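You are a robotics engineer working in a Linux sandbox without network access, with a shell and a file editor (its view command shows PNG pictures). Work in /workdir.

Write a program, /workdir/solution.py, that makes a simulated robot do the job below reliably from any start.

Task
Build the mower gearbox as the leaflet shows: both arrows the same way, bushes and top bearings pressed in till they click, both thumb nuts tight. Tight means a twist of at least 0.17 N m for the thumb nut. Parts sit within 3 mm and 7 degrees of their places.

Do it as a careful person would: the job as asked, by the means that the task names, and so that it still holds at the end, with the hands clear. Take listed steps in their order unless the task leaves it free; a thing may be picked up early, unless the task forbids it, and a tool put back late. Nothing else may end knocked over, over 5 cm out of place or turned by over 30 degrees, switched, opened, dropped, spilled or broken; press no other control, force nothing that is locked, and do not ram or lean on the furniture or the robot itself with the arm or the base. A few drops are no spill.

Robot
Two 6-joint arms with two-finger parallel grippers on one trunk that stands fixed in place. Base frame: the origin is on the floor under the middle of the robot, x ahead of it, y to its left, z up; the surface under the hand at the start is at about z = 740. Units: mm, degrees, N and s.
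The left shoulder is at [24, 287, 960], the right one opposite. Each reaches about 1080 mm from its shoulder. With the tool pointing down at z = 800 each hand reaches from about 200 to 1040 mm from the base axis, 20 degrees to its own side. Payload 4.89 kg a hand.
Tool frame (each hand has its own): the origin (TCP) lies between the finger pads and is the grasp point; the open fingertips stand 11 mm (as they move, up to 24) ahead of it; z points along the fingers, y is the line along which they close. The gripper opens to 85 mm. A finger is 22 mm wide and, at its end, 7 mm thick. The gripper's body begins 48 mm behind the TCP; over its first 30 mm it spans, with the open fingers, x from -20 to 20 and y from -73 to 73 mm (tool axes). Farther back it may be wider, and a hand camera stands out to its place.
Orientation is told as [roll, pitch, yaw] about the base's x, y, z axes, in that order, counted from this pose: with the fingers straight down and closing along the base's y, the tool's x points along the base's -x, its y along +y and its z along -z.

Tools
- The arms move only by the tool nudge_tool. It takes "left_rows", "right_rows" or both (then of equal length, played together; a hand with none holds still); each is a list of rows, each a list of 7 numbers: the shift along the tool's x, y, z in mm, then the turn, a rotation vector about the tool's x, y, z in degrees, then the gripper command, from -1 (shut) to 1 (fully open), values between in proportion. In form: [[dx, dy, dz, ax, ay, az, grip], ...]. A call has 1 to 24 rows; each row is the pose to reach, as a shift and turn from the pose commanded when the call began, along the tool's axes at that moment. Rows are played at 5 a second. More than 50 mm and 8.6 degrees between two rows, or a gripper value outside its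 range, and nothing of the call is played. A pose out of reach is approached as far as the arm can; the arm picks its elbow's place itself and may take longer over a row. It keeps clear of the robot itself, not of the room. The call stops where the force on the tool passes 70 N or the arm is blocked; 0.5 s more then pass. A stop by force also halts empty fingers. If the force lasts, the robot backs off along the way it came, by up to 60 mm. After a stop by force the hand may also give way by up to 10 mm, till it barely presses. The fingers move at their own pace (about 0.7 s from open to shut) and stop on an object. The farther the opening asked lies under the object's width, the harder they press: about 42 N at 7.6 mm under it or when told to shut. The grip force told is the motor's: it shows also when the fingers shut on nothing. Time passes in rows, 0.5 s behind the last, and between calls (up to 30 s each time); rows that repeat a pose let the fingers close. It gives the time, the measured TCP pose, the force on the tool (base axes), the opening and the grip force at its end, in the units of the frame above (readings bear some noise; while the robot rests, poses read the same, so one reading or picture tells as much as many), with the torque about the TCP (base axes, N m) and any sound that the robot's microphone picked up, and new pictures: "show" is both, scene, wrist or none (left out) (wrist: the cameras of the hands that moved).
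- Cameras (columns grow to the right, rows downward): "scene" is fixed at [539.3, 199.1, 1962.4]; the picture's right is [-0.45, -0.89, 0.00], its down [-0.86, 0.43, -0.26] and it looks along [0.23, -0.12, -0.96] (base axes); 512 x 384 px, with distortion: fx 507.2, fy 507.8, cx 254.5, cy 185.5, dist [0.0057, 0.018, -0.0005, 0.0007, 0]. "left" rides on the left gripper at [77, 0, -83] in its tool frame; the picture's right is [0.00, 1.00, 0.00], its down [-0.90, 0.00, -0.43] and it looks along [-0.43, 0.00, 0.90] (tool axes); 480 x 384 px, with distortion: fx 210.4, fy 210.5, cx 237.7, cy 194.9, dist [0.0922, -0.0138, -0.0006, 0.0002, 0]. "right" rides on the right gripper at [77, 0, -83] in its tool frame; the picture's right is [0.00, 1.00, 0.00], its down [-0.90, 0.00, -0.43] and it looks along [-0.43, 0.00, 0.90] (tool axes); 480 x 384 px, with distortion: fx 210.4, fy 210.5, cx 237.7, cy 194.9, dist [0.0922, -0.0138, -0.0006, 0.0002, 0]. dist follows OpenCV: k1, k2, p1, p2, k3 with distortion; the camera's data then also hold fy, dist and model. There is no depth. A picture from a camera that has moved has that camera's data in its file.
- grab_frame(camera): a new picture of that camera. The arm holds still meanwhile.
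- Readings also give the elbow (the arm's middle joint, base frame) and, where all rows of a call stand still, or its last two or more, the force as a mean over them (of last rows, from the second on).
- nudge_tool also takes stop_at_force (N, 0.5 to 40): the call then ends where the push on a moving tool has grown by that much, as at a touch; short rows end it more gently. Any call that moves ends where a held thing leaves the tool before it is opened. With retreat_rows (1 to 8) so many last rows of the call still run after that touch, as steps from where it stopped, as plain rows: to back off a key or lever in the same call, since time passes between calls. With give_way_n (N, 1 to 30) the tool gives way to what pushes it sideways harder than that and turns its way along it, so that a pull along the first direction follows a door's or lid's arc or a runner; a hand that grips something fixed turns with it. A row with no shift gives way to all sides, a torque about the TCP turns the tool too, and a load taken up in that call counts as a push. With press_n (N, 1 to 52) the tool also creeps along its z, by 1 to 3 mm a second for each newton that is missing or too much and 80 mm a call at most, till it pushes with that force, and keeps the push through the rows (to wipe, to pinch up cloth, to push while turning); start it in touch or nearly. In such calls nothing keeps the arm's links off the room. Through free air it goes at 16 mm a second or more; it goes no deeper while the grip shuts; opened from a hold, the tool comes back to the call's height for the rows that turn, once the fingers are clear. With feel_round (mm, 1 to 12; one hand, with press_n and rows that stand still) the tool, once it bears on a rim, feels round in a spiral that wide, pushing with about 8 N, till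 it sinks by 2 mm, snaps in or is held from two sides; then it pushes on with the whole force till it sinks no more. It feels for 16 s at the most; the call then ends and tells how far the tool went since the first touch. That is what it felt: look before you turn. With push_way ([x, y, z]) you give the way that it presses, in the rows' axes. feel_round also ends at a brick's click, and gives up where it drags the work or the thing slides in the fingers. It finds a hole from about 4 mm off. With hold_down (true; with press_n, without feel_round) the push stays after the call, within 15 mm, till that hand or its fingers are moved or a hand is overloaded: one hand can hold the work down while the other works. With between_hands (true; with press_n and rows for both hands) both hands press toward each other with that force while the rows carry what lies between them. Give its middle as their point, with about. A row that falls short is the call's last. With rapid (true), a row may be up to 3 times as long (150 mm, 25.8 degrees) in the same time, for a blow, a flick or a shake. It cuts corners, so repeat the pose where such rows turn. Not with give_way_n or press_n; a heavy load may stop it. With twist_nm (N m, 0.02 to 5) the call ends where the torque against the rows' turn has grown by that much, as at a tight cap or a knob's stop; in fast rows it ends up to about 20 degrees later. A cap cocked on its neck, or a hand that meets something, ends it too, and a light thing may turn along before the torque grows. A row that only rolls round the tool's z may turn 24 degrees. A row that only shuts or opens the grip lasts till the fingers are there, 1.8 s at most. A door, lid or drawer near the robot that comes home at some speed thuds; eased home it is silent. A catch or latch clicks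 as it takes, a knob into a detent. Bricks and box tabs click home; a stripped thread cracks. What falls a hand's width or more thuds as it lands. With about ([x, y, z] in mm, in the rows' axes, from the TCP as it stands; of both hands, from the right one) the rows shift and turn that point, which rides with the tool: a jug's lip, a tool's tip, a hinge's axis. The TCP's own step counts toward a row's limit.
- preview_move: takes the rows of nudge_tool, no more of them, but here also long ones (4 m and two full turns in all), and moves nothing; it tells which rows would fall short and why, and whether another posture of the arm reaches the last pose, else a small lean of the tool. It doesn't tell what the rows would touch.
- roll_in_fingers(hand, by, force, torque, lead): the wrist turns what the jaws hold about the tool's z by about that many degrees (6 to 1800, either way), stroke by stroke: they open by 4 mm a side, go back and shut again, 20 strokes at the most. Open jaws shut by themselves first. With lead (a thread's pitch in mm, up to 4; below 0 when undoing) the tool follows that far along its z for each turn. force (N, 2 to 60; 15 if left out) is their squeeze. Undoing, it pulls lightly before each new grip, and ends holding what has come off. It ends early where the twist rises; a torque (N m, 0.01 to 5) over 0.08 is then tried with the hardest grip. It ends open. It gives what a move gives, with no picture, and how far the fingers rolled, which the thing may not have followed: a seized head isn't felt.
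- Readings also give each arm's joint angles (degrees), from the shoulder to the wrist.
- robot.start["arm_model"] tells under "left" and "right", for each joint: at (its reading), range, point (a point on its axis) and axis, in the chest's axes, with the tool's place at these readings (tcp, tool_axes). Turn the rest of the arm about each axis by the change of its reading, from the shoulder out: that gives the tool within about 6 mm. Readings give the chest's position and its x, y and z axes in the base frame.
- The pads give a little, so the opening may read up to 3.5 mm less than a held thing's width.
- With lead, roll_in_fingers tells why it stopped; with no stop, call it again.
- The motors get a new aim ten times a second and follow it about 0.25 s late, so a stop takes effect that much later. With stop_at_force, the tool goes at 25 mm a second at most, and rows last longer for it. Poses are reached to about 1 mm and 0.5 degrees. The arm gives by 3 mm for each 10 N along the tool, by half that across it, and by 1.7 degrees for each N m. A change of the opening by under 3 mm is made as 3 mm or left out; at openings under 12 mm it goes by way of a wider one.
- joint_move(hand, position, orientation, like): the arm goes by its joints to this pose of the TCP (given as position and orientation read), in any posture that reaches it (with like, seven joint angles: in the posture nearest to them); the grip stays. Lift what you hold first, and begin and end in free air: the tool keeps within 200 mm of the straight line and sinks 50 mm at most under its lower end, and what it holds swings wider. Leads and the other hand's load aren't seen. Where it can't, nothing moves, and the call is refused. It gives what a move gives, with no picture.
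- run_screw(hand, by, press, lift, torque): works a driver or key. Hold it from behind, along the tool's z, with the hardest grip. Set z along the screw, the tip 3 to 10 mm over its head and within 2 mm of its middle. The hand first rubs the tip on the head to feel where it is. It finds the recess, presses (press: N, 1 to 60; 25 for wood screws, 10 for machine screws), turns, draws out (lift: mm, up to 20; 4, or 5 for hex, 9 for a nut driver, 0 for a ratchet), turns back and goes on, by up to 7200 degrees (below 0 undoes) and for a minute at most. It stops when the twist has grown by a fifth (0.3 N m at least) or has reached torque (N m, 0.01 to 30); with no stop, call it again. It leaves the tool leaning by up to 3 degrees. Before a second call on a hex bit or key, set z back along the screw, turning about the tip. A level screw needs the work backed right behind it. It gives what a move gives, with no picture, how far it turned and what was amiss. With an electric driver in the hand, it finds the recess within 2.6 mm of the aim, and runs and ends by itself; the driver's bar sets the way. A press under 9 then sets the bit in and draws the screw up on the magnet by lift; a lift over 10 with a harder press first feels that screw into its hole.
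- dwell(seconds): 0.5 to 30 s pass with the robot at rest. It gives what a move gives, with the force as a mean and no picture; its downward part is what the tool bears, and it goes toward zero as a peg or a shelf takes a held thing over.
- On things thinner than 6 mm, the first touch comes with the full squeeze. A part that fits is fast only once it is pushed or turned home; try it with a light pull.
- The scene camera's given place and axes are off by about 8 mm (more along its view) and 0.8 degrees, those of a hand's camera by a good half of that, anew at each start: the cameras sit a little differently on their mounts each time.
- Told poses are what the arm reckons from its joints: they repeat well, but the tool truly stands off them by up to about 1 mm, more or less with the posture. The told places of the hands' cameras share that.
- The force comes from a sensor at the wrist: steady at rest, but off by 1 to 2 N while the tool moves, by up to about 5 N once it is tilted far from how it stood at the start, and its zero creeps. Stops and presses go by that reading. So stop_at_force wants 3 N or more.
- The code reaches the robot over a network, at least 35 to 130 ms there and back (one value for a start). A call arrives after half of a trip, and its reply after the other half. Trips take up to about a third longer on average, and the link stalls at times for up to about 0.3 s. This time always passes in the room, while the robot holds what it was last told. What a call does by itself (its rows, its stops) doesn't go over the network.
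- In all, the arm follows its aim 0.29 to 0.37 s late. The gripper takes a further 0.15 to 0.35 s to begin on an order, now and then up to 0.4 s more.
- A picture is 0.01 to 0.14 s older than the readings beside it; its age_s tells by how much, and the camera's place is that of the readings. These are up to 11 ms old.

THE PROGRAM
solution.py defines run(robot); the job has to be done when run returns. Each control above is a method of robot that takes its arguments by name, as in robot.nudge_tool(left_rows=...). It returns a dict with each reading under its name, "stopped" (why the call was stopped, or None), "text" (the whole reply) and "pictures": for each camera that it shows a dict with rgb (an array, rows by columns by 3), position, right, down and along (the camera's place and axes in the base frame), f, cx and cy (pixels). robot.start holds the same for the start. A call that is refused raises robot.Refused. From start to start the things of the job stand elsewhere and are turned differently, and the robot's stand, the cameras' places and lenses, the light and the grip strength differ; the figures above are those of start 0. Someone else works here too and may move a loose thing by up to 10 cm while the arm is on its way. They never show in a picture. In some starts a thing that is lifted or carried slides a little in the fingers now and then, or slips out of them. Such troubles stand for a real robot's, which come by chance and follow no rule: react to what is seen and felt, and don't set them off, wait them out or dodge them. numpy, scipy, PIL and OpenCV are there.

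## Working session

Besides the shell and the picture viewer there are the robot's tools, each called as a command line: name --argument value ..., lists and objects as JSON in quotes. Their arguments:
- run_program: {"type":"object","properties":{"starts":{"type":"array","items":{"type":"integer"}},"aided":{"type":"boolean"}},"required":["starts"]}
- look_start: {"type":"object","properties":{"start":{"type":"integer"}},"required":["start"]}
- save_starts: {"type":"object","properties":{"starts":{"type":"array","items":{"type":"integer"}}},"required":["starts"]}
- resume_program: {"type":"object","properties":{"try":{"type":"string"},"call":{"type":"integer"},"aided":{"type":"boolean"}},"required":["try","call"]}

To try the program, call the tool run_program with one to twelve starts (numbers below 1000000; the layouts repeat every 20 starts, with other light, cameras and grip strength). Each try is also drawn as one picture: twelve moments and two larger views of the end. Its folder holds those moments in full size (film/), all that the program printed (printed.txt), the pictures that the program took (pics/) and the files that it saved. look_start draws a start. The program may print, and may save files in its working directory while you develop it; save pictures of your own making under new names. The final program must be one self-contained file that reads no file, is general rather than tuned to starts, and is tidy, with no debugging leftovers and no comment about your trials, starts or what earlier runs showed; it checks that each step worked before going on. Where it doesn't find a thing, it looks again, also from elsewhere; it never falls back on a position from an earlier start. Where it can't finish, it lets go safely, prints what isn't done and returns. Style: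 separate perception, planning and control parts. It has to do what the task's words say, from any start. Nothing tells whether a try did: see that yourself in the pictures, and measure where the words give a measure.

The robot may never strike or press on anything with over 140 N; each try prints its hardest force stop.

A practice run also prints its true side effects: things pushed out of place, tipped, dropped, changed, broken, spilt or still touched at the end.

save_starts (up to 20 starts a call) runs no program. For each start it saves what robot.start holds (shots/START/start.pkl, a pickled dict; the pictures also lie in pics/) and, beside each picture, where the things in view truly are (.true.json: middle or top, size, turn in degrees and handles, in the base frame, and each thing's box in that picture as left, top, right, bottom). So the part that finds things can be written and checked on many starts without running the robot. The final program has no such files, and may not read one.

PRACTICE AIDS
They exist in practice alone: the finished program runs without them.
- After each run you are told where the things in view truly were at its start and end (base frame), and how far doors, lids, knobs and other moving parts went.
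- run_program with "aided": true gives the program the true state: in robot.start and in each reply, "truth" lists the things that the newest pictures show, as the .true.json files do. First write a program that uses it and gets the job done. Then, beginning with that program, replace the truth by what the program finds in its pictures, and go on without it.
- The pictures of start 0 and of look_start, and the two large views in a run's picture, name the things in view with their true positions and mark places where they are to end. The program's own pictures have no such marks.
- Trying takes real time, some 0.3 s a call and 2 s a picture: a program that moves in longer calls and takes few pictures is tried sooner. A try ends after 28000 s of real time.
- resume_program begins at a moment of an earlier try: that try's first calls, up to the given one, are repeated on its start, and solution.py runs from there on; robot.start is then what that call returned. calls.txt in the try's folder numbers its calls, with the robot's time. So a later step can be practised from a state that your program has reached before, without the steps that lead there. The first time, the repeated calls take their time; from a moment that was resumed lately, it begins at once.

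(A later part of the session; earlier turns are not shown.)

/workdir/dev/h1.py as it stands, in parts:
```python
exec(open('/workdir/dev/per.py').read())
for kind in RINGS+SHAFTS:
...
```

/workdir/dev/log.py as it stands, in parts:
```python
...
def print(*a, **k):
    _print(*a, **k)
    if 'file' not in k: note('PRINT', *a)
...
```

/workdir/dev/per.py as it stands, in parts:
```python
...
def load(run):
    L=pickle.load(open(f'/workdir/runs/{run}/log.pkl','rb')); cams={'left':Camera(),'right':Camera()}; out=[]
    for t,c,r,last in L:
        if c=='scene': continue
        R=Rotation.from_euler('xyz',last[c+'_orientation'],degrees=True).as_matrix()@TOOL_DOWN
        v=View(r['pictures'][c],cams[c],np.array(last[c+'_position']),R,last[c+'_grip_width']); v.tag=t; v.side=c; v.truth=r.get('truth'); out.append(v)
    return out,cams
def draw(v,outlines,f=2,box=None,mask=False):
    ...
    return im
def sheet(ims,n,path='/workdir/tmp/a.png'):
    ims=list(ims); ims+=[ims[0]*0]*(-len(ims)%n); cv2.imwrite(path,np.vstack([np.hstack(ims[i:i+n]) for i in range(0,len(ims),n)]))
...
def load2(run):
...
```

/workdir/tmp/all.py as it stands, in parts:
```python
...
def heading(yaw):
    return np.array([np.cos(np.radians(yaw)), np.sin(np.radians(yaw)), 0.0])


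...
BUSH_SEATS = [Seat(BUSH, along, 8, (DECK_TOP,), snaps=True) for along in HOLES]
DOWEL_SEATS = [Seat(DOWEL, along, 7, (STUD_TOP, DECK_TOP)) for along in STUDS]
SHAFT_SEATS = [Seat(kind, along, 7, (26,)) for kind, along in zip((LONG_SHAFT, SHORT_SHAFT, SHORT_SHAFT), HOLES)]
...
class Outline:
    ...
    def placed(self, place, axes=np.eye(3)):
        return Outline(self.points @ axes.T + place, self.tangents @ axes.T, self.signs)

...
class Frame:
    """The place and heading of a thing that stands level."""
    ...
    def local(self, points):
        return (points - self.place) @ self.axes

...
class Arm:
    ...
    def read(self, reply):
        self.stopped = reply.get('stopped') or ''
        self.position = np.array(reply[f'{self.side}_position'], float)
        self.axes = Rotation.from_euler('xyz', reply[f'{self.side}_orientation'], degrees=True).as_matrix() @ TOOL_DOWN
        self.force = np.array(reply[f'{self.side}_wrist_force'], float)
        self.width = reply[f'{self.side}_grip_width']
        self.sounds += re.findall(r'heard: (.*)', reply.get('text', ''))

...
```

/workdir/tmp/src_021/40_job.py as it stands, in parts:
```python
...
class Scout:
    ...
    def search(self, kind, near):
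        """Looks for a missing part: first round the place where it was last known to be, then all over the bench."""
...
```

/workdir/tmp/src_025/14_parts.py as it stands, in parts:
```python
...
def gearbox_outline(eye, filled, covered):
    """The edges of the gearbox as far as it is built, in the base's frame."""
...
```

View /workdir/runs/025_start2/film.png

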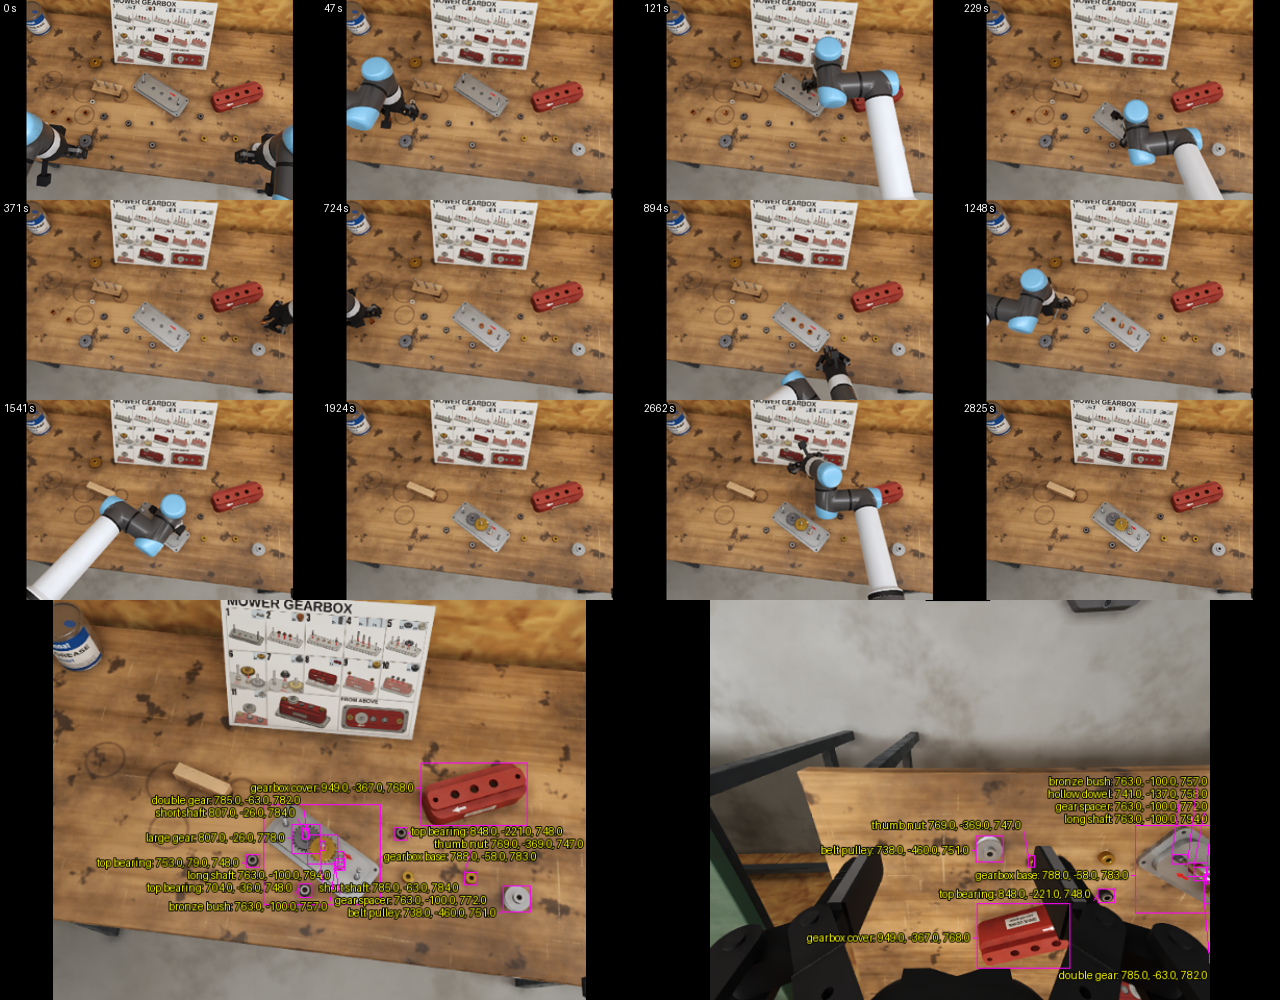

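```bash
cd /workdir; awk -F'[][ ]' '$2>=490 && $2<=610' runs/025_start2/notes.txt | cut -c1-260; cat > tmp/x.py <<'EOF'
import pickle
L=pickle.load(open('/workdir/runs/025_start2/log.pkl','rb')); last=None
for e in L:
    for t in e['truth'] or []:
        if 'rack' in t['name']:
            k=(t['centre'],t['yaw'],t['tilt'])
            if k!=last: print(e['call'],k,t['size'])
            last=k
EOF
python3 tmp/x.py; grep -n "def track_rack" -A22 src/14_parts.py; sed -n '/def find_rack/,/^$/p' src/14_parts.py; sed -n '/^def load2/,$p' dev/per.py
```

```text
[491 1039]    truth in hand short shaft [-1.2  -0.11  0.2 ] tilt 0 
[491 1039]   body [784.61 -62.66 740.44] 239.01 moved [-0.26 -0.06  0.44] -0.02 0.72 248
[494 1046]   lowered 6.9 end 2.5 yaw 449 F [ 1.9  0.  -0.7] w 10.1
[496 1049] STEP short shaft cpu 178
[499 1052]   locate short shaft [924.75 191.45 746.  ] moved [-0.03  0.16  0.  ]
[502 1059]   picked left short shaft yaw 84 tilt 0 lean 0 w 10.1 [-0.5 -0.8 -0.5] tips 55.9
[505 1065] FORCED SLIP short shaft foot [848.98  98.19 792.1 ] w 0.0
[508 1070] PRINT short shaft: the short shaft has slipped out of the fingers
[515 1081]   body [924.64 191.29 740.2 ] 82.81 moved [-0.15  0.    0.2 ] -0.14 0.73 225
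[515 1081]   rack Frame(place=array([924.64, 191.29, 740.  ]), yaw=82.80787600615965) Frame(place=array([924.78, 191.29, 740.  ]), yaw=82.94311081114132)
[515 1081]   strays short shaft 3 last [848.98  98.19 740.  ] [('short shaft [1069.2  134.8  740. ] yaw 89 tilt 88', 0.5, 1.21), ('short shaft [922.9 189.8 746. ] yaw 0 tilt 0', 0.18, 0.96), ('short shaft [842.2  46.2 743.5] yaw 149 tilt 92', 0.54, 0.77)]
[521 1124]   examined 3 short shaft [1068.8  139.2  740. ] yaw 91 tilt 91 0.44 0.97 truth ([823.0, 217.0, 745.0], 90)
[527 1138]   examined 3 short shaft [913.9 201.3 740.7] yaw 92 tilt 58 0.23 0.28 truth ([823.0, 217.0, 745.0], 90)
[578 1212]   body [919.25 216.   739.13] 81.51 moved [-5.39 24.71 -0.87] -1.3 0.23 78
[578 1212]   rack None Frame(place=array([924.64, 191.29, 740.  ]), yaw=82.80787600615965)
[578 1212]   strays short shaft 24 last [848.98  98.19 740.  ] [('short shaft [822.  218.2 740. ] yaw 170 tilt 91', 0.72, 1.59), ('short shaft [1080. -196.  741.] yaw 91 tilt 90', 0.62, 1.1), ('short shaft [1078.  -123.   741.3] yaw 92 tilt 91', 0.61, 1.04)]
[585 1255]   examined 3 short shaft [821.8 218.5 740.5] yaw 169 tilt 90 0.63 1.47 truth ([823.0, 217.0, 745.0], 90)
[589 1264]   picked left short shaft yaw 349 tilt 38.0 lean 90 w 9.7 [ 0.5 -1.1  4. ] tips -0.8
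[593 1274]   lowered 1.4 end -3.5 yaw 59 F [-1.9  0.  -0.2] w 9.7
[595 1277]   set down [789. 270. 740.] 59 -52
[602 1288]   body [895.46 209.07 738.32] 83.42 moved [-29.18  17.78  -1.68] 0.61 0.23 75
[602 1288]   rack None Frame(place=array([924.64, 191.29, 740.  ]), yaw=82.80787600615965)
[602 1288]   strays short shaft 3 last [789. 270. 740.] [('short shaft [787.5 270.  740. ] yaw 0 tilt 0', 0.51, 1.34), ('short shaft [838.  56. 740.] yaw 309 tilt 69', 0.64, 1.22), ('short shaft [760.2  -9.  740. ] yaw 51 tilt 67', 0.77, 0.87)]
[608 1322]   examined 3 short shaft [787.2 270.  740. ] yaw 0 tilt 0 0.51 1.34 truth ([788.0, 269.0, 777.0], 0)
221:def track_rack(views, rack):
222-    """Finds the rack again after it may have been pushed aside. Gives its frame, or None."""
223-    near = best_views(views, rack.point(0, 0, RACK_TOP), 3)
224-    if not near:
225-        return None
226-    frame, fit = locate_body(near, rack_outline, rack, 105.0, 8.0)
227-    return Frame(np.r_[frame.place[:2], BENCH_Z], frame.yaw) if fit.share > 0.55 and fit.count > 60 else None
228-
229-
230-def find_leaflet(views, base):
231-    """Gives the ends of the leaflet's lower edge, the right one first, or None."""
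232-    chart = Chart(views, greyness, BENCH_Z)
233-    cells = np.stack(np.broadcast_arrays(chart.XS[:, None], chart.YS[None], BENCH_Z), -1)
234-    on_base = (np.abs(base.local(cells)[..., :2] - [BODY_MIDDLE, 0]) < [135, 62]).all(-1)
235-    paper = (chart.values > 0.5) & (cells[..., 0] > 940) & (np.abs(cells[..., 1]) < 640) & ~on_base
236-    count, labels, stats, _ = cv2.connectedComponentsWithStats(cv2.morphologyEx(paper.astype(np.uint8), cv2.MORPH_OPEN, np.ones((3, 3), np.uint8)))
237-    if count < 2 or stats[1:, cv2.CC_STAT_AREA].max() < 400:
238-        return None
239-    hull = cv2.convexHull(chart.places(labels == 1 + stats[1:, cv2.CC_STAT_AREA].argmax()).astype(np.float32))[:, 0].astype(float)
240-    hull = cv2.approxPolyDP(hull.astype(np.float32), 4.0, True)[:, 0].astype(float)
241-    left, right = max(zip(hull, np.roll(hull, -1, 0)), key=lambda edge: edge[0][1] - edge[1][1])
242-    return np.r_[right, BENCH_Z], np.r_[left, BENCH_Z]
243-
def find_rack(views):
    """Searches pictures for the block with the three shafts. Gives its frame, x towards the long shaft, or None."""
    tops = np.array([(x, 0, RACK_FLOOR + seat.kind.height) for x, seat in zip(RACK_HOLES, SHAFT_SEATS)])

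def load2(run):
    L=pickle.load(open(f'/workdir/runs/{run}/log.pkl','rb')); cams={'left':Camera(),'right':Camera()}; out=[]
    for e in L:
        c=cams[e['side']]; c.error,c.wood=e['error'],e['wood']
    for e in L:
        pic=dict(e['pic']); pic['rgb']=cv2.imdecode(pic['rgb'],1)
        v=View(pic,cams[e['side']],e['position'],e['axes'],e['width'])
        for k in ('call','side','truth','step','hold'): setattr(v,k,e[k])
        v.tag=e.get('tag'); out.append(v)
    return out,cams
```

```bash
cd /workdir; cat src/12_base.py
```

```text
# ----------------------------------------------------------------------------------------------
# Perception: the base, the cover and the cameras' mounts
# ----------------------------------------------------------------------------------------------

@dataclass(frozen=True)
class Frame:
    """The place and heading of a thing that stands level."""
    place: np.ndarray
    yaw: float

    @cached_property
    def axes(self):
        return attitude(self.yaw)

    def point(self, along, across=0.0, height=0.0):
        return self.place + self.axes @ [along, across, height]

    def local(self, points):
        return (points - self.place) @ self.axes

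    def world(self, points):
        return points @ self.axes.T + self.place

    def moved(self, shift):
        return Frame(self.place + shift, self.yaw)


def beside(points, frame, half):
    """The level distance of points from the oblong of the base or the cover."""
    return np.linalg.norm(np.maximum(np.abs(frame.local(points)[..., :2] - [BODY_MIDDLE, 0]) - half, 0), axis=-1)


def level_pose(values):
    return values[:3], attitude(values[3])


def arrow_outline(tail, across, z, sign):
    corners = [(0, -2.5), (17, -2.5), (17, -6.2), (30, 0), (17, 6.2), (17, 2.5), (0, 2.5)]
    return Outline.polygon([(tail + x, across + y) for x, y in corners], z, sign, 3.0)


def straight_sides(half_length, half_width, corner, z, spacing=5.0):
    """The straight stretches round a rounded rectangle about the body's middle, counter-clockwise."""
    a, b, m = half_length, half_width, BODY_MIDDLE
    ends = [((m - a + corner, -b), (m + a - corner, -b)), ((m + a, corner - b), (m + a, b - corner)),
            ((m + a - corner, b), (m - a + corner, b)), ((m - a, b - corner), (m - a, corner - b))]
    return Outline.join([Outline.line((*p, z), (*q, z), 0, spacing) for p, q in ends])


def facing_away(outline, eye):
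    """The stretches of a counter-clockwise top edge whose side wall the eye cannot see."""
    return outline.only((np.cross(outline.tangents, UP) * (eye - outline.points)).sum(1) < 0)


def hidden_by_block(points, eye, half_width, top):
    """Which points lie behind the gearbox's body, if that is so wide and reaches up to top."""
    heights = np.linspace(points[:, 2] + 0.5, top, 8)
    on_ray = points + ((heights - points[:, 2]) / (eye[2] - points[:, 2]))[..., None] * (eye - points)
    corner = np.maximum(np.abs(on_ray[..., :2] - [BODY_MIDDLE, 0]) - [106 - 22, half_width - 22], 0)
    return (np.linalg.norm(corner, axis=-1) < 23).any(0) & (points[:, 2] < top - 1)


def open_holes(z, shaft_radius, stud_radius, taken):
    return ([Outline.circle((x, 0, z), shaft_radius, 1) for x in HOLES if x not in taken]
            + [Outline.circle((x, 0, z), stud_radius, 1, 20) for x in STUDS if x not in taken])


def base_outline(eye, taken=(), covered=False):
    """The base's edges as seen from eye, in its own frame, without the holes that are taken."""
    dots = [Outline.circle((BODY_MIDDLE + x, y, FLANGE_TOP), 3.25, 1, 14) for x in (-112.2, 112.2) for y in (-39.1, 39.1)]
    edges = dots + [facing_away(straight_sides(122, 50, 16, FLANGE_TOP), eye)]
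    if not covered:
        edges += [arrow_outline(28.3, 24.0, DECK_TOP, 1)] + open_holes(DECK_TOP, 7.8, 6.25, taken)
    outline = Outline.join(edges)
    return outline.only(~hidden_by_block(outline.points, eye, 40, DECK_TOP + covered * COVER_SHOULDER))


def cover_outline(eye, taken=()):
    """The cover's edges as seen from eye, in its own frame, without the holes that are taken."""
    edges = [straight_sides(106, 21, 16, COVER_TOP), facing_away(straight_sides(106, 40, 30, COVER_SHOULDER), eye),
             arrow_outline(29.0, 30.3, COVER_SHOULDER, -1)]
    outline = Outline.join(edges + open_holes(COVER_TOP, 9.3, 5.4, taken))
    return outline.only(~hidden_by_block(outline.points, eye, 21, COVER_TOP))


def locate_body(views, outline_from, guess, spread=4.0, swing=2.0, heights=(0.0,)):
    """Finds the base or the cover within so many mm and degrees of a guess. Gives its frame and the fit."""
    for blur, step, turn in ((2.5, 2.5, 2.0), (1.0, 1.0, 0.7)):
        shifts, trials = level_grid(spread, step), []
        for height, yaw in itertools.product(heights, guess.yaw + turn * np.arange(-round(swing / turn), round(swing / turn) + 1)):
            frame = Frame(guess.place + height * UP, yaw)
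            scores = sum(match(view, outline_from(frame.local(view.eye)).placed(frame.place, frame.axes), shifts, blur) for view in views)
            trials.append((scores.max(), Frame(frame.place + shifts[scores.argmax()], yaw)))
        guess = max(trials, key=lambda trial: trial[0])[1]
        spread, swing, heights = 3.0, 1.4, (0.0,) if len(heights) == 1 else (-2.0, 0.0, 2.0)
    fit = fit_outline(views, lambda view, _: outline_from(guess.local(view.eye)), level_pose,
                      [*guess.place, guess.yaw], [5, 5, 1 if len(heights) == 1 else 5, 5])
    return Frame(fit.values[:3], fit.values[3]), fit


def track_body(view, outline_from, guess):
    """Measures the base or the cover that should be about at the guess. Gives its frame, or None."""
    fits = []
    for spread, swing in ((1.0, 0.5), (4.0, 2.0), (25.0, 12.0)):
        fits.append(locate_body([view], outline_from, guess, spread, swing))
        if fits[-1][1].share > 0.6:
            break
    frame, fit = max(fits, key=lambda pair: pair[1].share)
    return Frame(np.r_[frame.place[:2], guess.place[2]], frame.yaw) if fit.share > 0.48 and fit.count > 50 else None


class Chart:
    """A tint that pictures show, laid out over the bench and averaged over those pictures."""
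    STEP = 3.0
    XS, YS = np.arange(500.0, 1230.0, STEP), np.arange(-820.0, 820.0, STEP)

    def __init__(self, views, tint, z, speck=0):
        """With speck, only what stands out within a square of so many cells is kept."""
        points = np.stack(np.broadcast_arrays(self.XS[:, None], self.YS[None], z), -1)
        total, weights = np.zeros(points.shape[:2]), np.zeros(points.shape[:2])
        for view in views:
            steep = (view.eye[2] - z) / np.linalg.norm(points - view.eye, axis=-1)
            near, layer = steep > 0.55, np.zeros(steep.shape, np.float32)
            pixels = view.project(points[near])
            layer[near] = tint(view.hues(pixels))
            if speck:
                layer = cv2.morphologyEx(layer, cv2.MORPH_TOPHAT, np.ones((speck, speck), np.uint8))
            weight = view.clear(pixels) * steep[near] ** (2 if speck else 6)
            total[near] += weight * layer[near]
            weights[near] += weight
        self.seen = weights > 1e-3
        self.values = (total / (weights + (0.5 if speck else 1e-6))).astype(np.float32)

    def places(self, chosen):
        rows, columns = np.nonzero(chosen)
        return np.c_[self.XS[rows], self.YS[columns]]

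    def peaks(self, count):
        """The places on the bench under the chart's highest spots."""
        scores = cv2.GaussianBlur(self.values, (0, 0), 0.8)
        chosen = (scores == maximum_filter(scores, 5)) & (scores > 0.03) & (self.XS[:, None] > BENCH_FRONT)
        return [np.r_[place, BENCH_Z] for place in self.places(chosen)[np.argsort(-scores[chosen])[:count]]]

    def oblongs(self, half_length, half_width, count=3):
        """The middles and headings where the chart is most like a lone oblong of this size."""
        signed = np.where(self.seen, self.values - 0.5, 0).astype(np.float32)
        line = np.arange(-50, 51) * self.STEP
        yaws, scores = np.arange(0.0, 180.0, 4.0), []
        for yaw in yaws:
            x, y = line[:, None], line[None]
            c, s, _ = heading(yaw)
            outside = np.maximum(np.abs(c * x + s * y) - half_length, np.abs(c * y - s * x) - half_width)
            inner, rim = outside < 0, (outside > 6) & (outside < 20)
            scores.append(cv2.filter2D(signed, -1, (inner / inner.sum() - rim / rim.sum()).astype(np.float32), borderType=cv2.BORDER_CONSTANT))
        best, turned = np.max(scores, 0), np.argmax(scores, 0)
        rows, columns = np.nonzero((best == maximum_filter(best, 31)) & (best > 0.4))
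        order = np.argsort(-best[rows, columns])[:count]
        return [(np.array([self.XS[r], self.YS[c], BENCH_Z]), yaws[turned[r, c]]) for r, c in zip(rows[order], columns[order])]


def greyness(hues):
    return np.clip((hues[..., 1] - 0.17) / 0.2, 0, 1)


def shine(hues):
    """Like greyness, but it takes in steel that mirrors some of the wood."""
    return np.clip((hues[..., 1] - 0.05) / 0.3, 0, 1)


def redness(hues):
    return np.clip((hues[..., 0] - 0.25) / 0.2, 0, 1)


def learn_wood(views):
    """Takes the commonest hue of a camera's pictures of the bench as that of the wood."""
    camera = views[0].camera
    hues = np.concatenate([view.hues(np.argwhere(view.mask.T)[::7]) for view in views]) + camera.wood
    warmth = hues[:, 0] - hues[:, 1]
    camera.wood = np.median(hues[warmth > 0.6 * np.percentile(warmth, 75)], 0)


def best_views(views, point, count):
    """The views that show a point most squarely."""
    seeing = [view for view in views if view.sees(point + level_grid(40, 20)).mean() > 0.5]
    return sorted(seeing, key=lambda view: apart(view.eye, point))[:count]


def find_body(views, outline_from, tint, level, half_size, heights=(0.0,)):
    """Searches pictures of the bench for the base or the cover, by colour first and then by its edges."""
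    found = []
    for middle, yaw in Chart(views, tint, BENCH_Z + level).oblongs(*half_size):
        for view, turn in itertools.product(best_views(views, middle, 2), (yaw, yaw + 180)):
            guess = Frame(middle - BODY_MIDDLE * heading(turn), turn)
            found.append(locate_body([view], outline_from, guess, 20.0, 6.0, heights))
        if any(fit.share > 0.6 for _, fit in found):
            break
    found = [(frame, fit) for frame, fit in found if fit.share > 0.45 and fit.count > 70]
    return max(found, key=lambda pair: pair[1].count)[0] if found else None


def calibrate(views, guess):
    """Finds a camera's true mount from pictures of the bare base. Gives the base's frame, or None."""
    camera = views[0].camera
    frames = [locate_body([view], base_outline, guess, 25.0, 4.0, (-12.0, -6.0, 0.0, 6.0, 12.0)) for view in views]
    good = [(view, frame) for view, (frame, fit) in zip(views, frames) if fit.share > 0.45 and fit.count > 60]
    if len(good) < 4:
        return None
    values = np.r_[camera.error, guess.place[:2], guess.yaw]
    for reach in (2.0, 1.5, 1.25):
        traced = []
        for view, frame in good:
            outline = base_outline(frame.local(view.eye))
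            pixels, normals, found = trace(view, outline.placed(frame.place, frame.axes), reach)
            traced.append((view, outline.points[found], pixels[found], normals[found]))

        def misses(trial):
            place, axes = np.r_[trial[6:8], BENCH_Z], attitude(trial[8])
            off = []
            for view, points, pixels, normals in traced:
                view.mount(trial[:6])
                off.append(((view.project(points @ axes.T + place) - pixels) * normals).sum(1))
            return off

        values = least_squares(lambda trial: np.concatenate(misses(trial)), values, loss='cauchy', f_scale=0.3 * reach, x_scale='jac').x
        errors = [np.median(np.abs(off)) for off in misses(values)]
        base = Frame(np.r_[values[6:8], BENCH_Z], values[8])
        good = [(view, base) for view, _ in good]
    agreed = np.median(errors) < 0.6
    if agreed:
        camera.error = values[:6]
    for view in views:
        view.mount(camera.error)
    return base if agreed else None
```

```bash
cd /workdir; grep -n "def sheet" -A12 dev/per.py; cat > tmp/x.py <<'EOF'
exec(open('/workdir/dev/per.py').read())
V,c=load2('025_start2')
vs=[v for v in V if 508<=v.call<=545]
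ims=[]
for v in vs[:12]:
    im=np.ascontiguousarray(v.rgb.astype(np.uint8)) if v.rgb.max()>2 else (v.rgb*255).astype(np.uint8)
    cv2.putText(im,f'{v.call} {v.side}',(5,20),0,0.7,(255,255,0),2); ims.append(cv2.resize(im,(400,320)))
L=pickle.load(open('/workdir/runs/025_start2/log.pkl','rb'))
for e in L:
    if 508<=e['call']<=545:
        a=e['axes']; yaw=np.degrees(np.arctan2(-a[0,1],a[1,1])); print(e['call'],e['side'],e['position'],round(yaw),round(np.degrees(np.arctan2(a[:,2]@heading(yaw),-a[2,2]))))
im=np.vstack([np.hstack(ims[i:i+4]) for i in range(0,12,4)]); cv2.imwrite('/workdir/tmp/a.png',im[...,::-1])
EOF
python3 tmp/x.py
```

```text
21:def sheet(ims,n,path='/workdir/tmp/a.png'):
22-    ims=list(ims); ims+=[ims[0]*0]*(-len(ims)%n); cv2.imwrite(path,np.vstack([np.hstack(ims[i:i+n]) for i in range(0,len(ims),n)]))
23-STARTS='21 22 23 24 25 26 29 30 32 33 36 39'.split()
24-def loadcal(s):
25-    vs,cams=load('020_start'+str(s)); c=pickle.load(open(f'/workdir/tmp/cal/{s}.pkl','rb'))
26-    for h in cams: cams[h].error,cams[h].wood=c[h][:2]
27-    for v in vs: v.mount(v.camera.error)
28-    th={}
29-    for v in vs:
30-        for t in (v.truth or []): th[(t['name'],tuple(t['centre']))]=t
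31-    for f in glob.glob(f'/workdir/shots/{int(s)%20}/pics/*.true.json'):
32-        for t in json.load(open(f))['things']: th[(t['name'],tuple(t['centre']))]=t
33-    return vs,cams,Frame(c['left'][2],c['left'][3]),list(th.values())
511 left [845.9  90.2 886.3] -113 0
513 left [858.   96.1 886.1] -13 0
515 left [853.4 106.6 886.5] 67 0
517 left [1046.1  130.3  781. ] -169 -44
519 left [1033.7  154.4  809.9] 152 -30
521 left [1028.5  156.8  774.9] 152 -44
523 left [910.2 186.9 835.8] -166 0
525 left [936.4 192.8 836. ] 14 0
527 left [917.8 202.3 835.8] 114 0
531 right [ 786.4 -639.9  894.5] 0 -10
533 right [ 786.  -469.5  894.9] 0 -10
535 right [ 785.8 -299.9  895.2] 0 -10
537 right [ 786.5 -140.   894.7] 0 -10
539 right [ 799.9 -170.1  893.1] -148 -12
541 right [ 795.2 -318.7  892.4] -161 -12
543 right [ 791.8 -475.6  892.8] -175 -12
545 right [ 792.4 -632.2  892.8] 173 -12
```

View /workdir/tmp/a.png

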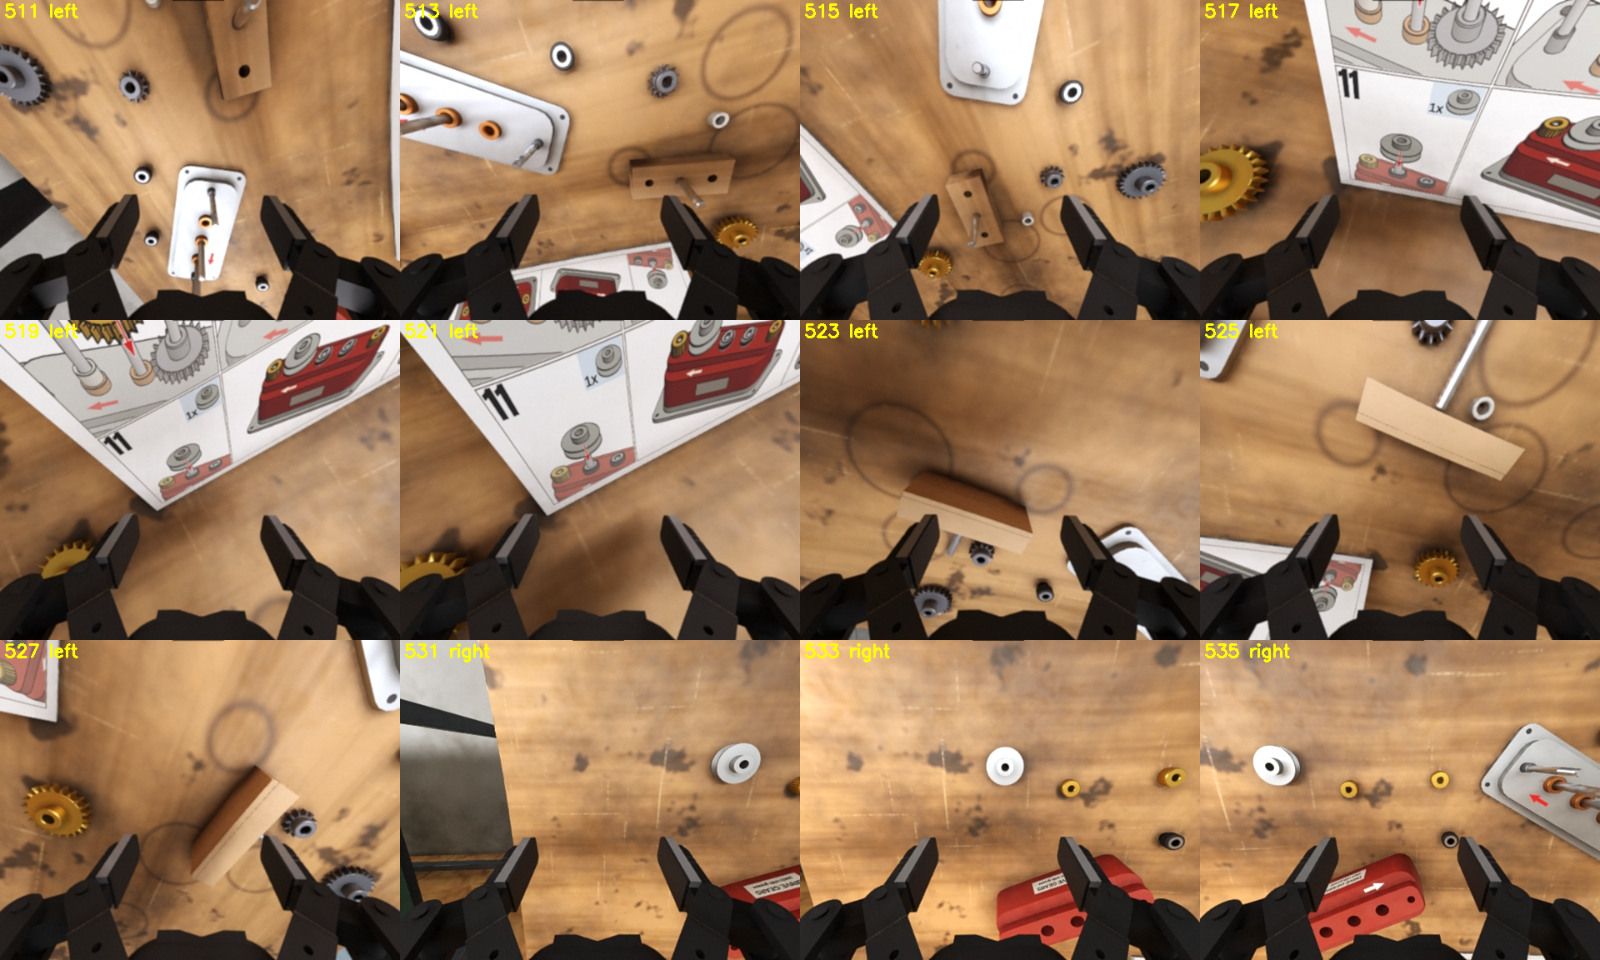

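```bash
cd /workdir; sed -n 12,20p dev/per.py; sed -n '/^def gearbox_outline/,/^$/p' src/*.py; grep -n "def gearbox_outline" -A16 src/14_parts.py; cat > tmp/x.py <<'EOF'
exec(open('/workdir/dev/per.py').read())
V,c=load2('025_start2')
filled=BUSH_SEATS+DOWEL_SEATS+SHAFT_SEATS
fr=Frame(np.array([784.7,-62.8,740]),239.02)
ims=[]
for call in (650,716):
    v=[v for v in V if v.call==call][0]
    o=gearbox_outline(fr.local(v.eye),filled,False).placed(fr.place,fr.axes)
    ims.append(draw(v,[o],2))
sheet(ims,2)
EOF
python3 tmp/x.py
```

```text
def draw(v,outlines,f=2,box=None,mask=False):
    im=v.rgb[:,:,::-1].copy()
    if mask: im[v.clear<.5]=im[v.clear<.5]*0.6+np.array([100,0,0])
    im=cv2.resize(im,None,fx=f,fy=f,interpolation=cv2.INTER_CUBIC)
    for o in outlines:
        for u in v.project(o.points): cv2.circle(im,tuple(np.round((u+.5)*f*16-8).astype(int).tolist()),12,(0,255,0),-1,cv2.LINE_AA,4)
    if box is not None:
        c,r=box; c=v.project(np.array(c,float)); im=cv2.getRectSubPix(im,(int(2*r*f),int(2*r*f)),tuple((c*f).tolist()))
    return im
def gearbox_outline(eye, filled, covered):
    """The edges of the gearbox as far as it is built, in the base's frame."""
    taken = {seat.along for seat in filled if (seat.height > DECK_TOP + COVER_SHOULDER) == covered and seat.kind.bore}
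    edges = [base_outline(eye, taken, covered)]
    if covered:
        edges.append(cover_outline(eye - DECK_TOP * UP, taken).placed(DECK_TOP * UP))
    for along in taken:
        seat = max((seat for seat in filled if seat.along == along and seat.kind.bore), key=lambda seat: seat.height)
        if seat.kind in (BUSH, DOWEL, NUT, BEARING):
            edges.append(face_outline(seat.kind).placed(np.array([along, 0, seat.height])))
    return Outline.join(edges)

245:def gearbox_outline(eye, filled, covered):
246-    """The edges of the gearbox as far as it is built, in the base's frame."""
247-    taken = {seat.along for seat in filled if (seat.height > DECK_TOP + COVER_SHOULDER) == covered and seat.kind.bore}
248-    edges = [base_outline(eye, taken, covered)]
249-    if covered:
250-        edges.append(cover_outline(eye - DECK_TOP * UP, taken).placed(DECK_TOP * UP))
251-    for along in taken:
252-        seat = max((seat for seat in filled if seat.along == along and seat.kind.bore), key=lambda seat: seat.height)
253-        if seat.kind in (BUSH, DOWEL, NUT, BEARING):
254-            edges.append(face_outline(seat.kind).placed(np.array([along, 0, seat.height])))
255-    return Outline.join(edges)
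256-
257-
```

View /workdir/tmp/a.png

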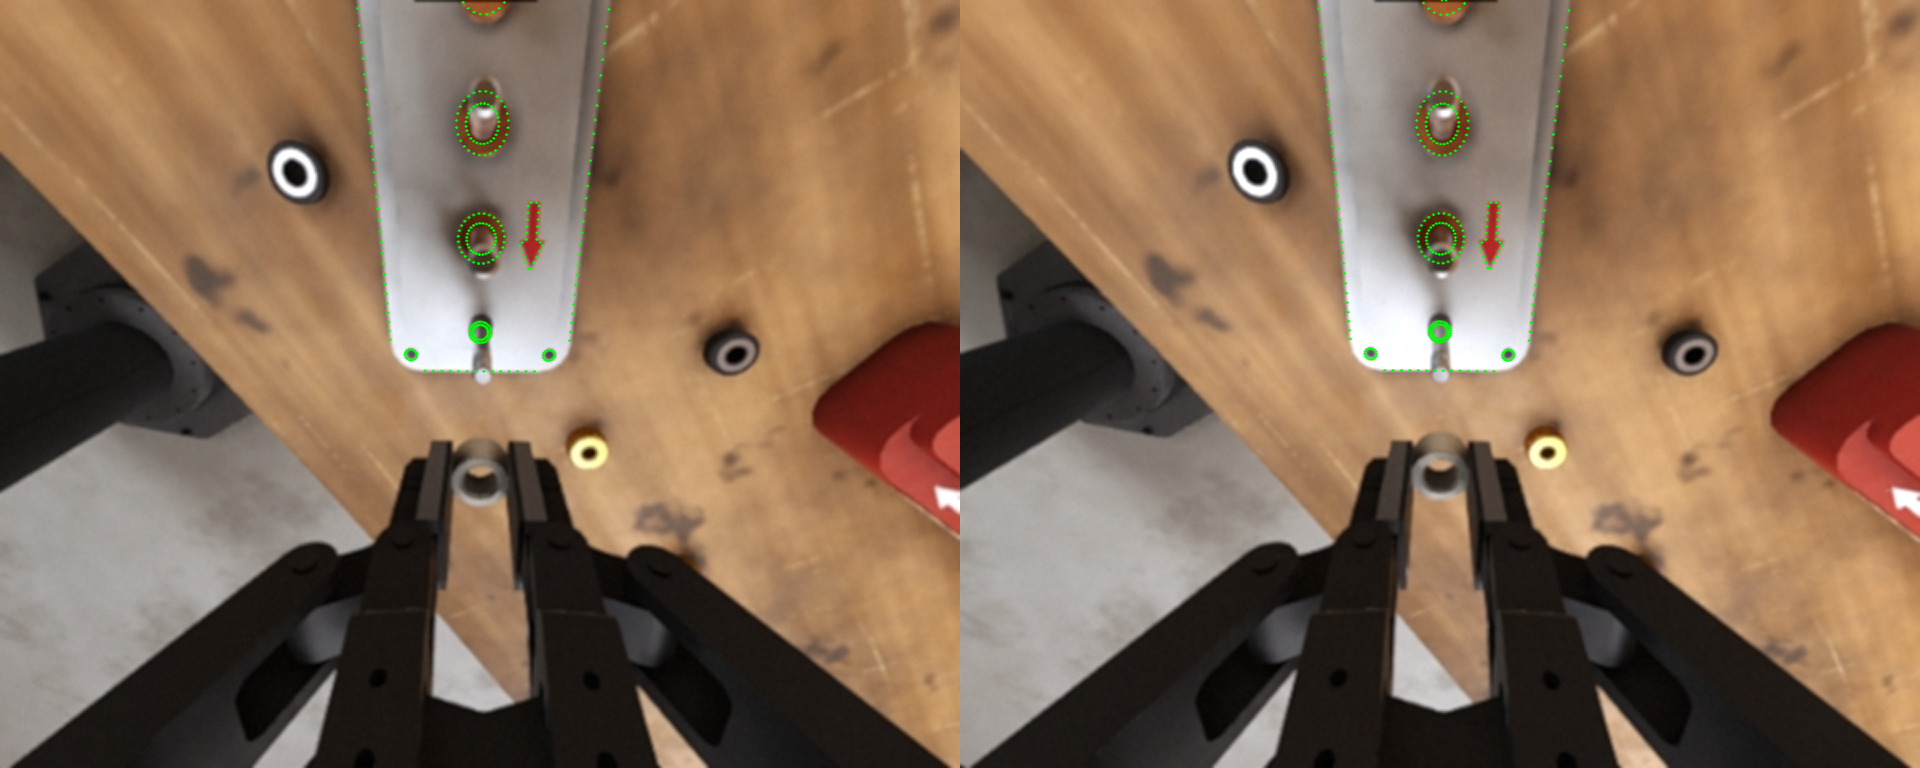

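```bash
cd /workdir; cat > tmp/x.py <<'EOF'
import glob,re,numpy as np
rows=[]
for f in sorted(glob.glob('/workdir/runs/02[1345]*/notes.txt')):
    for l in open(f):
        m=re.search(r'\[(\d+) .*truth in hand (.*?) \[(.*?)\] tilt (\d+)',l)
        if m: rows.append((f.split('/')[3],int(m[1]),m[2],np.array(m[3].split(),float),int(m[4])))
o=np.array([r[3] for r in rows]); print(len(o),o.mean(0),o.std(0))
for r in rows:
    if np.abs(r[3]).max()>1.45 or r[4]>1: print(r)
EOF
python3 tmp/x.py; grep -c feel_round runs/02[345]*/notes.txt; grep -h -B3 -A3 "felt\|sank\|feel" runs/025*/notes.txt | cut -c1-200 | head -60; grep -n "def level_grid" -A5 src/10_view.py; grep -n "^def match" -A22 src/10_view.py;  grep -n "^def fit_outline" -A32 src/10_view.py
```

```text
163 [-1.0702454  -0.05815951 -2.71134969] [ 9.20458634  0.3957074  15.69448391]
('021_start2', 238, 'bronze bush', array([ -8.62,  -0.48, -73.94]), 0)
('021_start2', 412, 'long shaft', array([ -84.53,   -0.73, -101.58]), 0)
('021_start2', 431, 'long shaft', array([  27.09,    0.26, -101.07]), 0)
('021_start2', 450, 'long shaft', array([-57.3 ,  -0.43, -97.97]), 0)
('021_start2', 477, 'top bearing', array([ 0.34, -0.87,  1.73]), 0)
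('021_start2', 499, 'top bearing', array([-51.52,  -0.51, -75.67]), 0)
('021_start6', 148, 'bronze bush', array([-2.12,  0.41,  0.71]), 2)
('023_start0', 222, 'hollow dowel', array([-0.25, -0.05, -0.2 ]), 2)
('023_start1', 227, 'hollow dowel', array([-2.04, -0.67, -0.1 ]), 2)
('023_start4', 258, 'short shaft', array([ 2.04, -0.04, -0.6 ]), 0)
('023_start4', 287, 'gear spacer', array([ 1.76, -0.28, -0.  ]), 0)
('023_start4', 316, 'double gear', array([ 2.22, -0.17, -0.2 ]), 0)
('023_start6', 323, 'short shaft', array([-2.68,  0.33,  0.1 ]), 0)
('023_start6', 337, 'short shaft', array([-2.16,  0.39, -0.1 ]), 1)
('025_start0', 208, 'bronze bush', array([ 0.13, -0.14, -0.  ]), 3)
('025_start0', 399, 'hollow dowel', array([-0.17,  0.01, -0.4 ]), 2)
('025_start1', 410, 'small gear', array([ 1.53, -0.5 ,  0.3 ]), 0)
('025_start1', 624, 'top bearing', array([-1.63, -0.85,  0.1 ]), 0)
('025_start7', 138, 'bronze bush', array([-0.81,  0.16, -0.1 ]), 2)
('025_start7', 234, 'bronze bush', array([-1.24,  0.06,  0.1 ]), 2)
('025_start7', 284, 'hollow dowel', array([-1.52,  0.39,  0.3 ]), 1)
('025_start7', 382, 'short shaft', array([ 1.5 , -0.25, -0.  ]), 0)
('025_start7', 413, 'gear spacer', array([-1.55,  0.41, -0.2 ]), 0)
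runs/023_start0/notes.txt:0
runs/023_start1/notes.txt:0
runs/023_start3/notes.txt:0
runs/023_start4/notes.txt:0
runs/023_start5/notes.txt:0
runs/023_start6/notes.txt:0
runs/024_start0/notes.txt:0
runs/024_start1/notes.txt:0
runs/024_start2/notes.txt:0
runs/024_start3/notes.txt:0
runs/024_start5/notes.txt:0
runs/024_start7/notes.txt:0
runs/025_start0/notes.txt:0
runs/025_start1/notes.txt:0
runs/025_start2/notes.txt:0
runs/025_start3/notes.txt:0
runs/025_start5/notes.txt:0
runs/025_start7/notes.txt:0
[233 463]    truth in hand bronze bush [-0.11  0.26  0.61] tilt 1 
[233 463]   body [743.44 -14.44 740.38] 182.26 moved [ 0.39 -0.58  0.38] 0.02 0.87 229
[236 469]   lowered 17.9 end 5.0 yaw 182 F [0.3 0.3 0. ] w 22.1
[238 476]    !! left nudge_tool [787.3, -12.0, 783.7] [0.2, 0.0, 0.6] 22.1 [] stopped in row 2 (left hand): it sank and bears again, or is held from two sides []
[240 478]   lowered 9.5 end 5.0 yaw 182 F [ 0.2 -0.3 -0.3] w 22.1
[247 490]   bears 1.02 F [ 0.7 -0.7  1.1] w 13.7
[248 492]    !! left nudge_tool [786.8, -12.8, 789.8] [-5.0, 1.5, 20.3] 13.9 ['snap']  []
--
[284 559]   body [743.56 -14.39 740.35] 182.23 moved [0.12 0.05 0.35] -0.03 0.79 159
[287 565]   lowered 86.8 end 2.5 yaw 182 F [2.3 1.1 1.5] w 11.5
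[289 567]   lowered 87.0 end 2.5 yaw 182 F [ 0.2 -0.4  0.8] w 11.5
[291 579]    !! left nudge_tool [658.3, -16.1, 784.4] [0.3, -0.8, 1.6] 11.5 [] stopped in row 2 (left hand): it sank and bears again, or is held from two sides []
[293 582]   lowered 6.9 end 2.5 yaw 182 F [0.3 0.3 0.9] w 11.5
[295 584] STEP dowel cpu 69
[298 589]   locate dowel [979.54 261.92 740.  ] moved [0.73 0.15 0.  ]
--
[690 1711]   picked right top bearing yaw 177 tilt 0 lean 0 w 24.0 [-0.1  0.9  0.6] tips 8.8
[693 1717]   body [742.49 -14.87 739.85] 182.21 moved [ 0.17  0.02 -0.15] -0.14 0.81 219
[696 1724]   lowered 73.2 end 63.0 yaw 182 F [-0.9  0.7  0.8] w 24.0
[698 1729]    !! right nudge_tool [742.4, -14.1, 841.1] [-0.7, 0.8, 1.0] 24.0 [] stopped in row 2 (right hand): it sank and bears again, or is held from two sides []
[700 1732]   lowered 68.3 end 63.0 yaw 182 F [0.2 0.6 0.1] w 24.0
[707 1744]   bears 2.12 F [0.2 0.8 0.9] w 13.9
[708 1746]    !! right nudge_tool [742.8, -14.7, 847.1] [-4.5, -1.7, 21.2] 14.4 ['snap']  []
--
[163 292]    truth in hand bronze bush [-0.05 -0.24  0.7 ] tilt 1 
[163 292]   body [777.06   2.81 739.69] 92.52 moved [ 0.3  -0.07 -0.31] 0.04 0.88 231
[166 298]   lowered 17.7 end 5.0 yaw 92 F [0.1 0.  0. ] w 21.6
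[168 304]    !! left nudge_tool [775.9, 3.7, 784.0] [0.4, -0.1, 0.4] 21.6 [] stopped in row 2 (left hand): it sank and bears again, or is held from two sides []
[170 306]   lowered 9.3 end 5.0 yaw 92 F [ 0.  -0.2 -0.2] w 21.6
[177 318]   bears 1.01 F [-0.4  0.1  0.6] w 13.1
[179 321]    !! left nudge_tool [777.9, 3.6, 790.1] [-5.7, 6.5, 31.0] 14.1 ['snap']  []
--
[279 511]    truth in hand short shaft [ 0.04 -0.08 -0.5 ] tilt 0 
[279 511]   body [777.36   2.59 740.07] 92.42 moved [0.31 0.23 0.07] 0.08 0.69 301
[282 517]   lowered 23.5 end 2.5 yaw 242 F [1.4 1.8 0.7] w 9.9
[284 522]    !! left nudge_tool [772.5, -2.4, 829.4] [1.1, 1.2, 1.4] 9.9 [] stopped in row 2 (left hand): it sank and bears again, or is held from two sides []
[286 524]   lowered 7.2 end 2.5 yaw 242 F [ 1.9 -0.3 -0.1] w 9.9
[288 527] STEP short shaft cpu 47
[291 530]   locate short shaft [1042.05  132.59  746.  ] moved [-0.56 -0.55  0.  ]
--
[466 913]   picked right thumb nut yaw 95 tilt 0 lean 0 w 24.0 [ 0.5 -0.6  0.6] tips 4.2
[469 919]   body [775.68   2.78 740.83] 92.53 moved [-0.67 -0.78  0.83] 0.08 0.77 211
[472 924]   lowered 87.3 end 76.9 yaw 272 F [-0.3  0.   1.1] w 24.0
[474 930]    !! right nudge_tool [772.5, 91.7, 849.9] [0.4, 0.0, 1.1] 23.7 [] stopped in row 2 (right hand): it sank and bears again, or is held from two sides []
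[476 932]   lowered 81.6 end 76.9 yaw 272 F [ 0.5 -0.6  0.9] w 23.7
[477 995]    !! right roll_in_fingers [772.1, 90.3, 847.2] [0.2, -0.2, 0.8] 35.5 []  ['fingers rolled: 940.0']
[478 1057]    !! right roll_in_fingers [772.5, 90.9, 845.1] [0.5, -0.1, 0.5] 35.5 []  ['fingers rolled: 900.0']
--
[660 1455]   picked right thumb nut yaw -97 tilt 0 lean 0 w 23.6 [-0.1 -0.2  1.6] tips 3.6
[663 1461]   body [775.08 -14.43 739.8 ] 85.16 moved [-0.02  0.55 -0.2 ] -0.08 0.8 250
[666 1467]   lowered 85.8 end 76.9 yaw 85 F [0.2 0.3 2.6] w 23.6
[668 1476]    !! right nudge_tool [765.8, -112.0, 849.0] [-0.8, -0.4, 2.3] 23.1 [] stopped in row 2 (right hand): it sank and bears again, or is held from two sides []
[670 1478]   lowered 81.2 end 76.9 yaw 85 F [0.7 0.1 1.7] w 23.1
[671 1540]    !! right roll_in_fingers [765.0, -113.1, 846.2] [0.0, 0.1, 1.0] 34.9 []  ['fingers rolled: 941.0']
[672 1602]    !! right roll_in_fingers [766.1, -112.4, 843.2] [0.4, 0.4, 1.0] 34.9 []  ['fingers rolled: 900.0']
--
[816 1936]   picked right top bearing yaw 6 tilt 0 lean 0 w 24.5 [ 0.2 -0.5  1.3] tips 8.3
[819 1942]   body [775.25 -14.25 740.55] 85.16 moved [1.   1.01 0.55] -0.0 0.81 278
[822 1949]   lowered 73.3 end 63.0 yaw 85 F [-0.6  0.   1.4] w 24.0
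[824 1959]    !! right nudge_tool [771.1, -58.2, 841.1] [-0.3, 1.2, 1.2] 24.0 [] stopped in row 2 (right hand): it sank and bears again, or is held from two sides []
182:def level_grid(half, step):
183-    """Level shifts that fill a square."""
184-    line = np.arange(-round(half / step), round(half / step) + 1) * step
185-    return np.stack(np.broadcast_arrays(line[:, None], line[None], 0.0), -1).reshape(-1, 3)
186-
187-
172:def match(view, outline, shifts, blur):
173-    """For each shift of the outline, the sum of its points' agreement with the picture's edges (each up to 1)."""
174-    _, normals = outline.in_picture(view)
175-    nx, ny = normals.T
176-    either = outline.signs == 0
177-    weights = np.c_[nx * outline.signs, ny * outline.signs, (nx * nx - ny * ny) * either, 2 * nx * ny * either]
178-    pixels = view.project(outline.points + np.asarray(shifts)[:, None])
179-    return view.sample(picture_edges(view, blur), pixels).reshape(len(pixels), -1) @ weights.ravel() / 1000
180-
181-
182-def level_grid(half, step):
183-    """Level shifts that fill a square."""
184-    line = np.arange(-round(half / step), round(half / step) + 1) * step
185-    return np.stack(np.broadcast_arrays(line[:, None], line[None], 0.0), -1).reshape(-1, 3)
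186-
187-
188-def trace(view, outline, reach):
189-    """Finds the picture's edges next to an outline: their pixels, their normals and which were found."""
190-    pixels, normals = outline.in_picture(view)
191-    steps = np.arange(-reach - 1.75, reach + 1.8, 0.25)
192-    profile = view.sample(view.rgb.astype(np.float32), pixels[:, None] + steps[:, None] * normals[:, None], cv2.INTER_CUBIC)
193-    slope = 4 * gaussian_filter1d(profile, 2.0, axis=1, order=1, mode='nearest')[:, 6:-6]
194-    signs = outline.signs[:, None]
213:def fit_outline(views, outline_for, pose_of, start, slack, reaches=(2.0, 1.25)):
214-    """Moves an outline onto the edges of pictures.
215-
216-    outline_for(view, values) gives the thing's visible outline in its own frame, pose_of(values) its place
217-    and axes, and slack how far each value may be off its start. The fit tells which share of the outline lies on edges.
218-    """
219-    start = values = np.array(start, float)
220-    for reach in reaches:
221-        traced, visible = [], 0
222-        for view in views:
223-            outline = outline_for(view, values)
224-            placed = outline.placed(*pose_of(values))
225-            pixels, normals, found = trace(view, placed, reach)
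226-            traced.append((view, outline.points[found], pixels[found], normals[found]))
227-            visible += view.sees(placed.points).sum()
228-
229-        def misses(trial):
230-            place, axes = pose_of(trial)
231-            off = [((view.project(points @ axes.T + place) - pixels) * normals).sum(1) for view, points, pixels, normals in traced]
232-            return np.concatenate(off + [0.3 * (trial - start) / slack])
233-
234-        result = least_squares(misses, values, loss=soft_loss(len(start)), f_scale=0.3 * reach, x_scale='jac', max_nfev=15)
235-        values = result.x
236-    hits = int((np.abs(result.fun[:-len(start)]) < 0.6).sum())
237-    doubt = 0.3 * np.sqrt(np.diag(np.linalg.pinv(result.jac.T @ result.jac)))
238-    return Fit(values, hits / max(visible, 1), hits, doubt)
239-
240-
241-def soft_loss(plain):
242-    """A loss that shrugs off stray edges, but is a plain square for the last terms."""
243-    def loss(squares):
244-        rho = np.array([np.log1p(squares), 1 / (1 + squares), np.zeros_like(squares)])
245-        rho[0, -plain:], rho[1, -plain:] = squares[-plain:], 1
```

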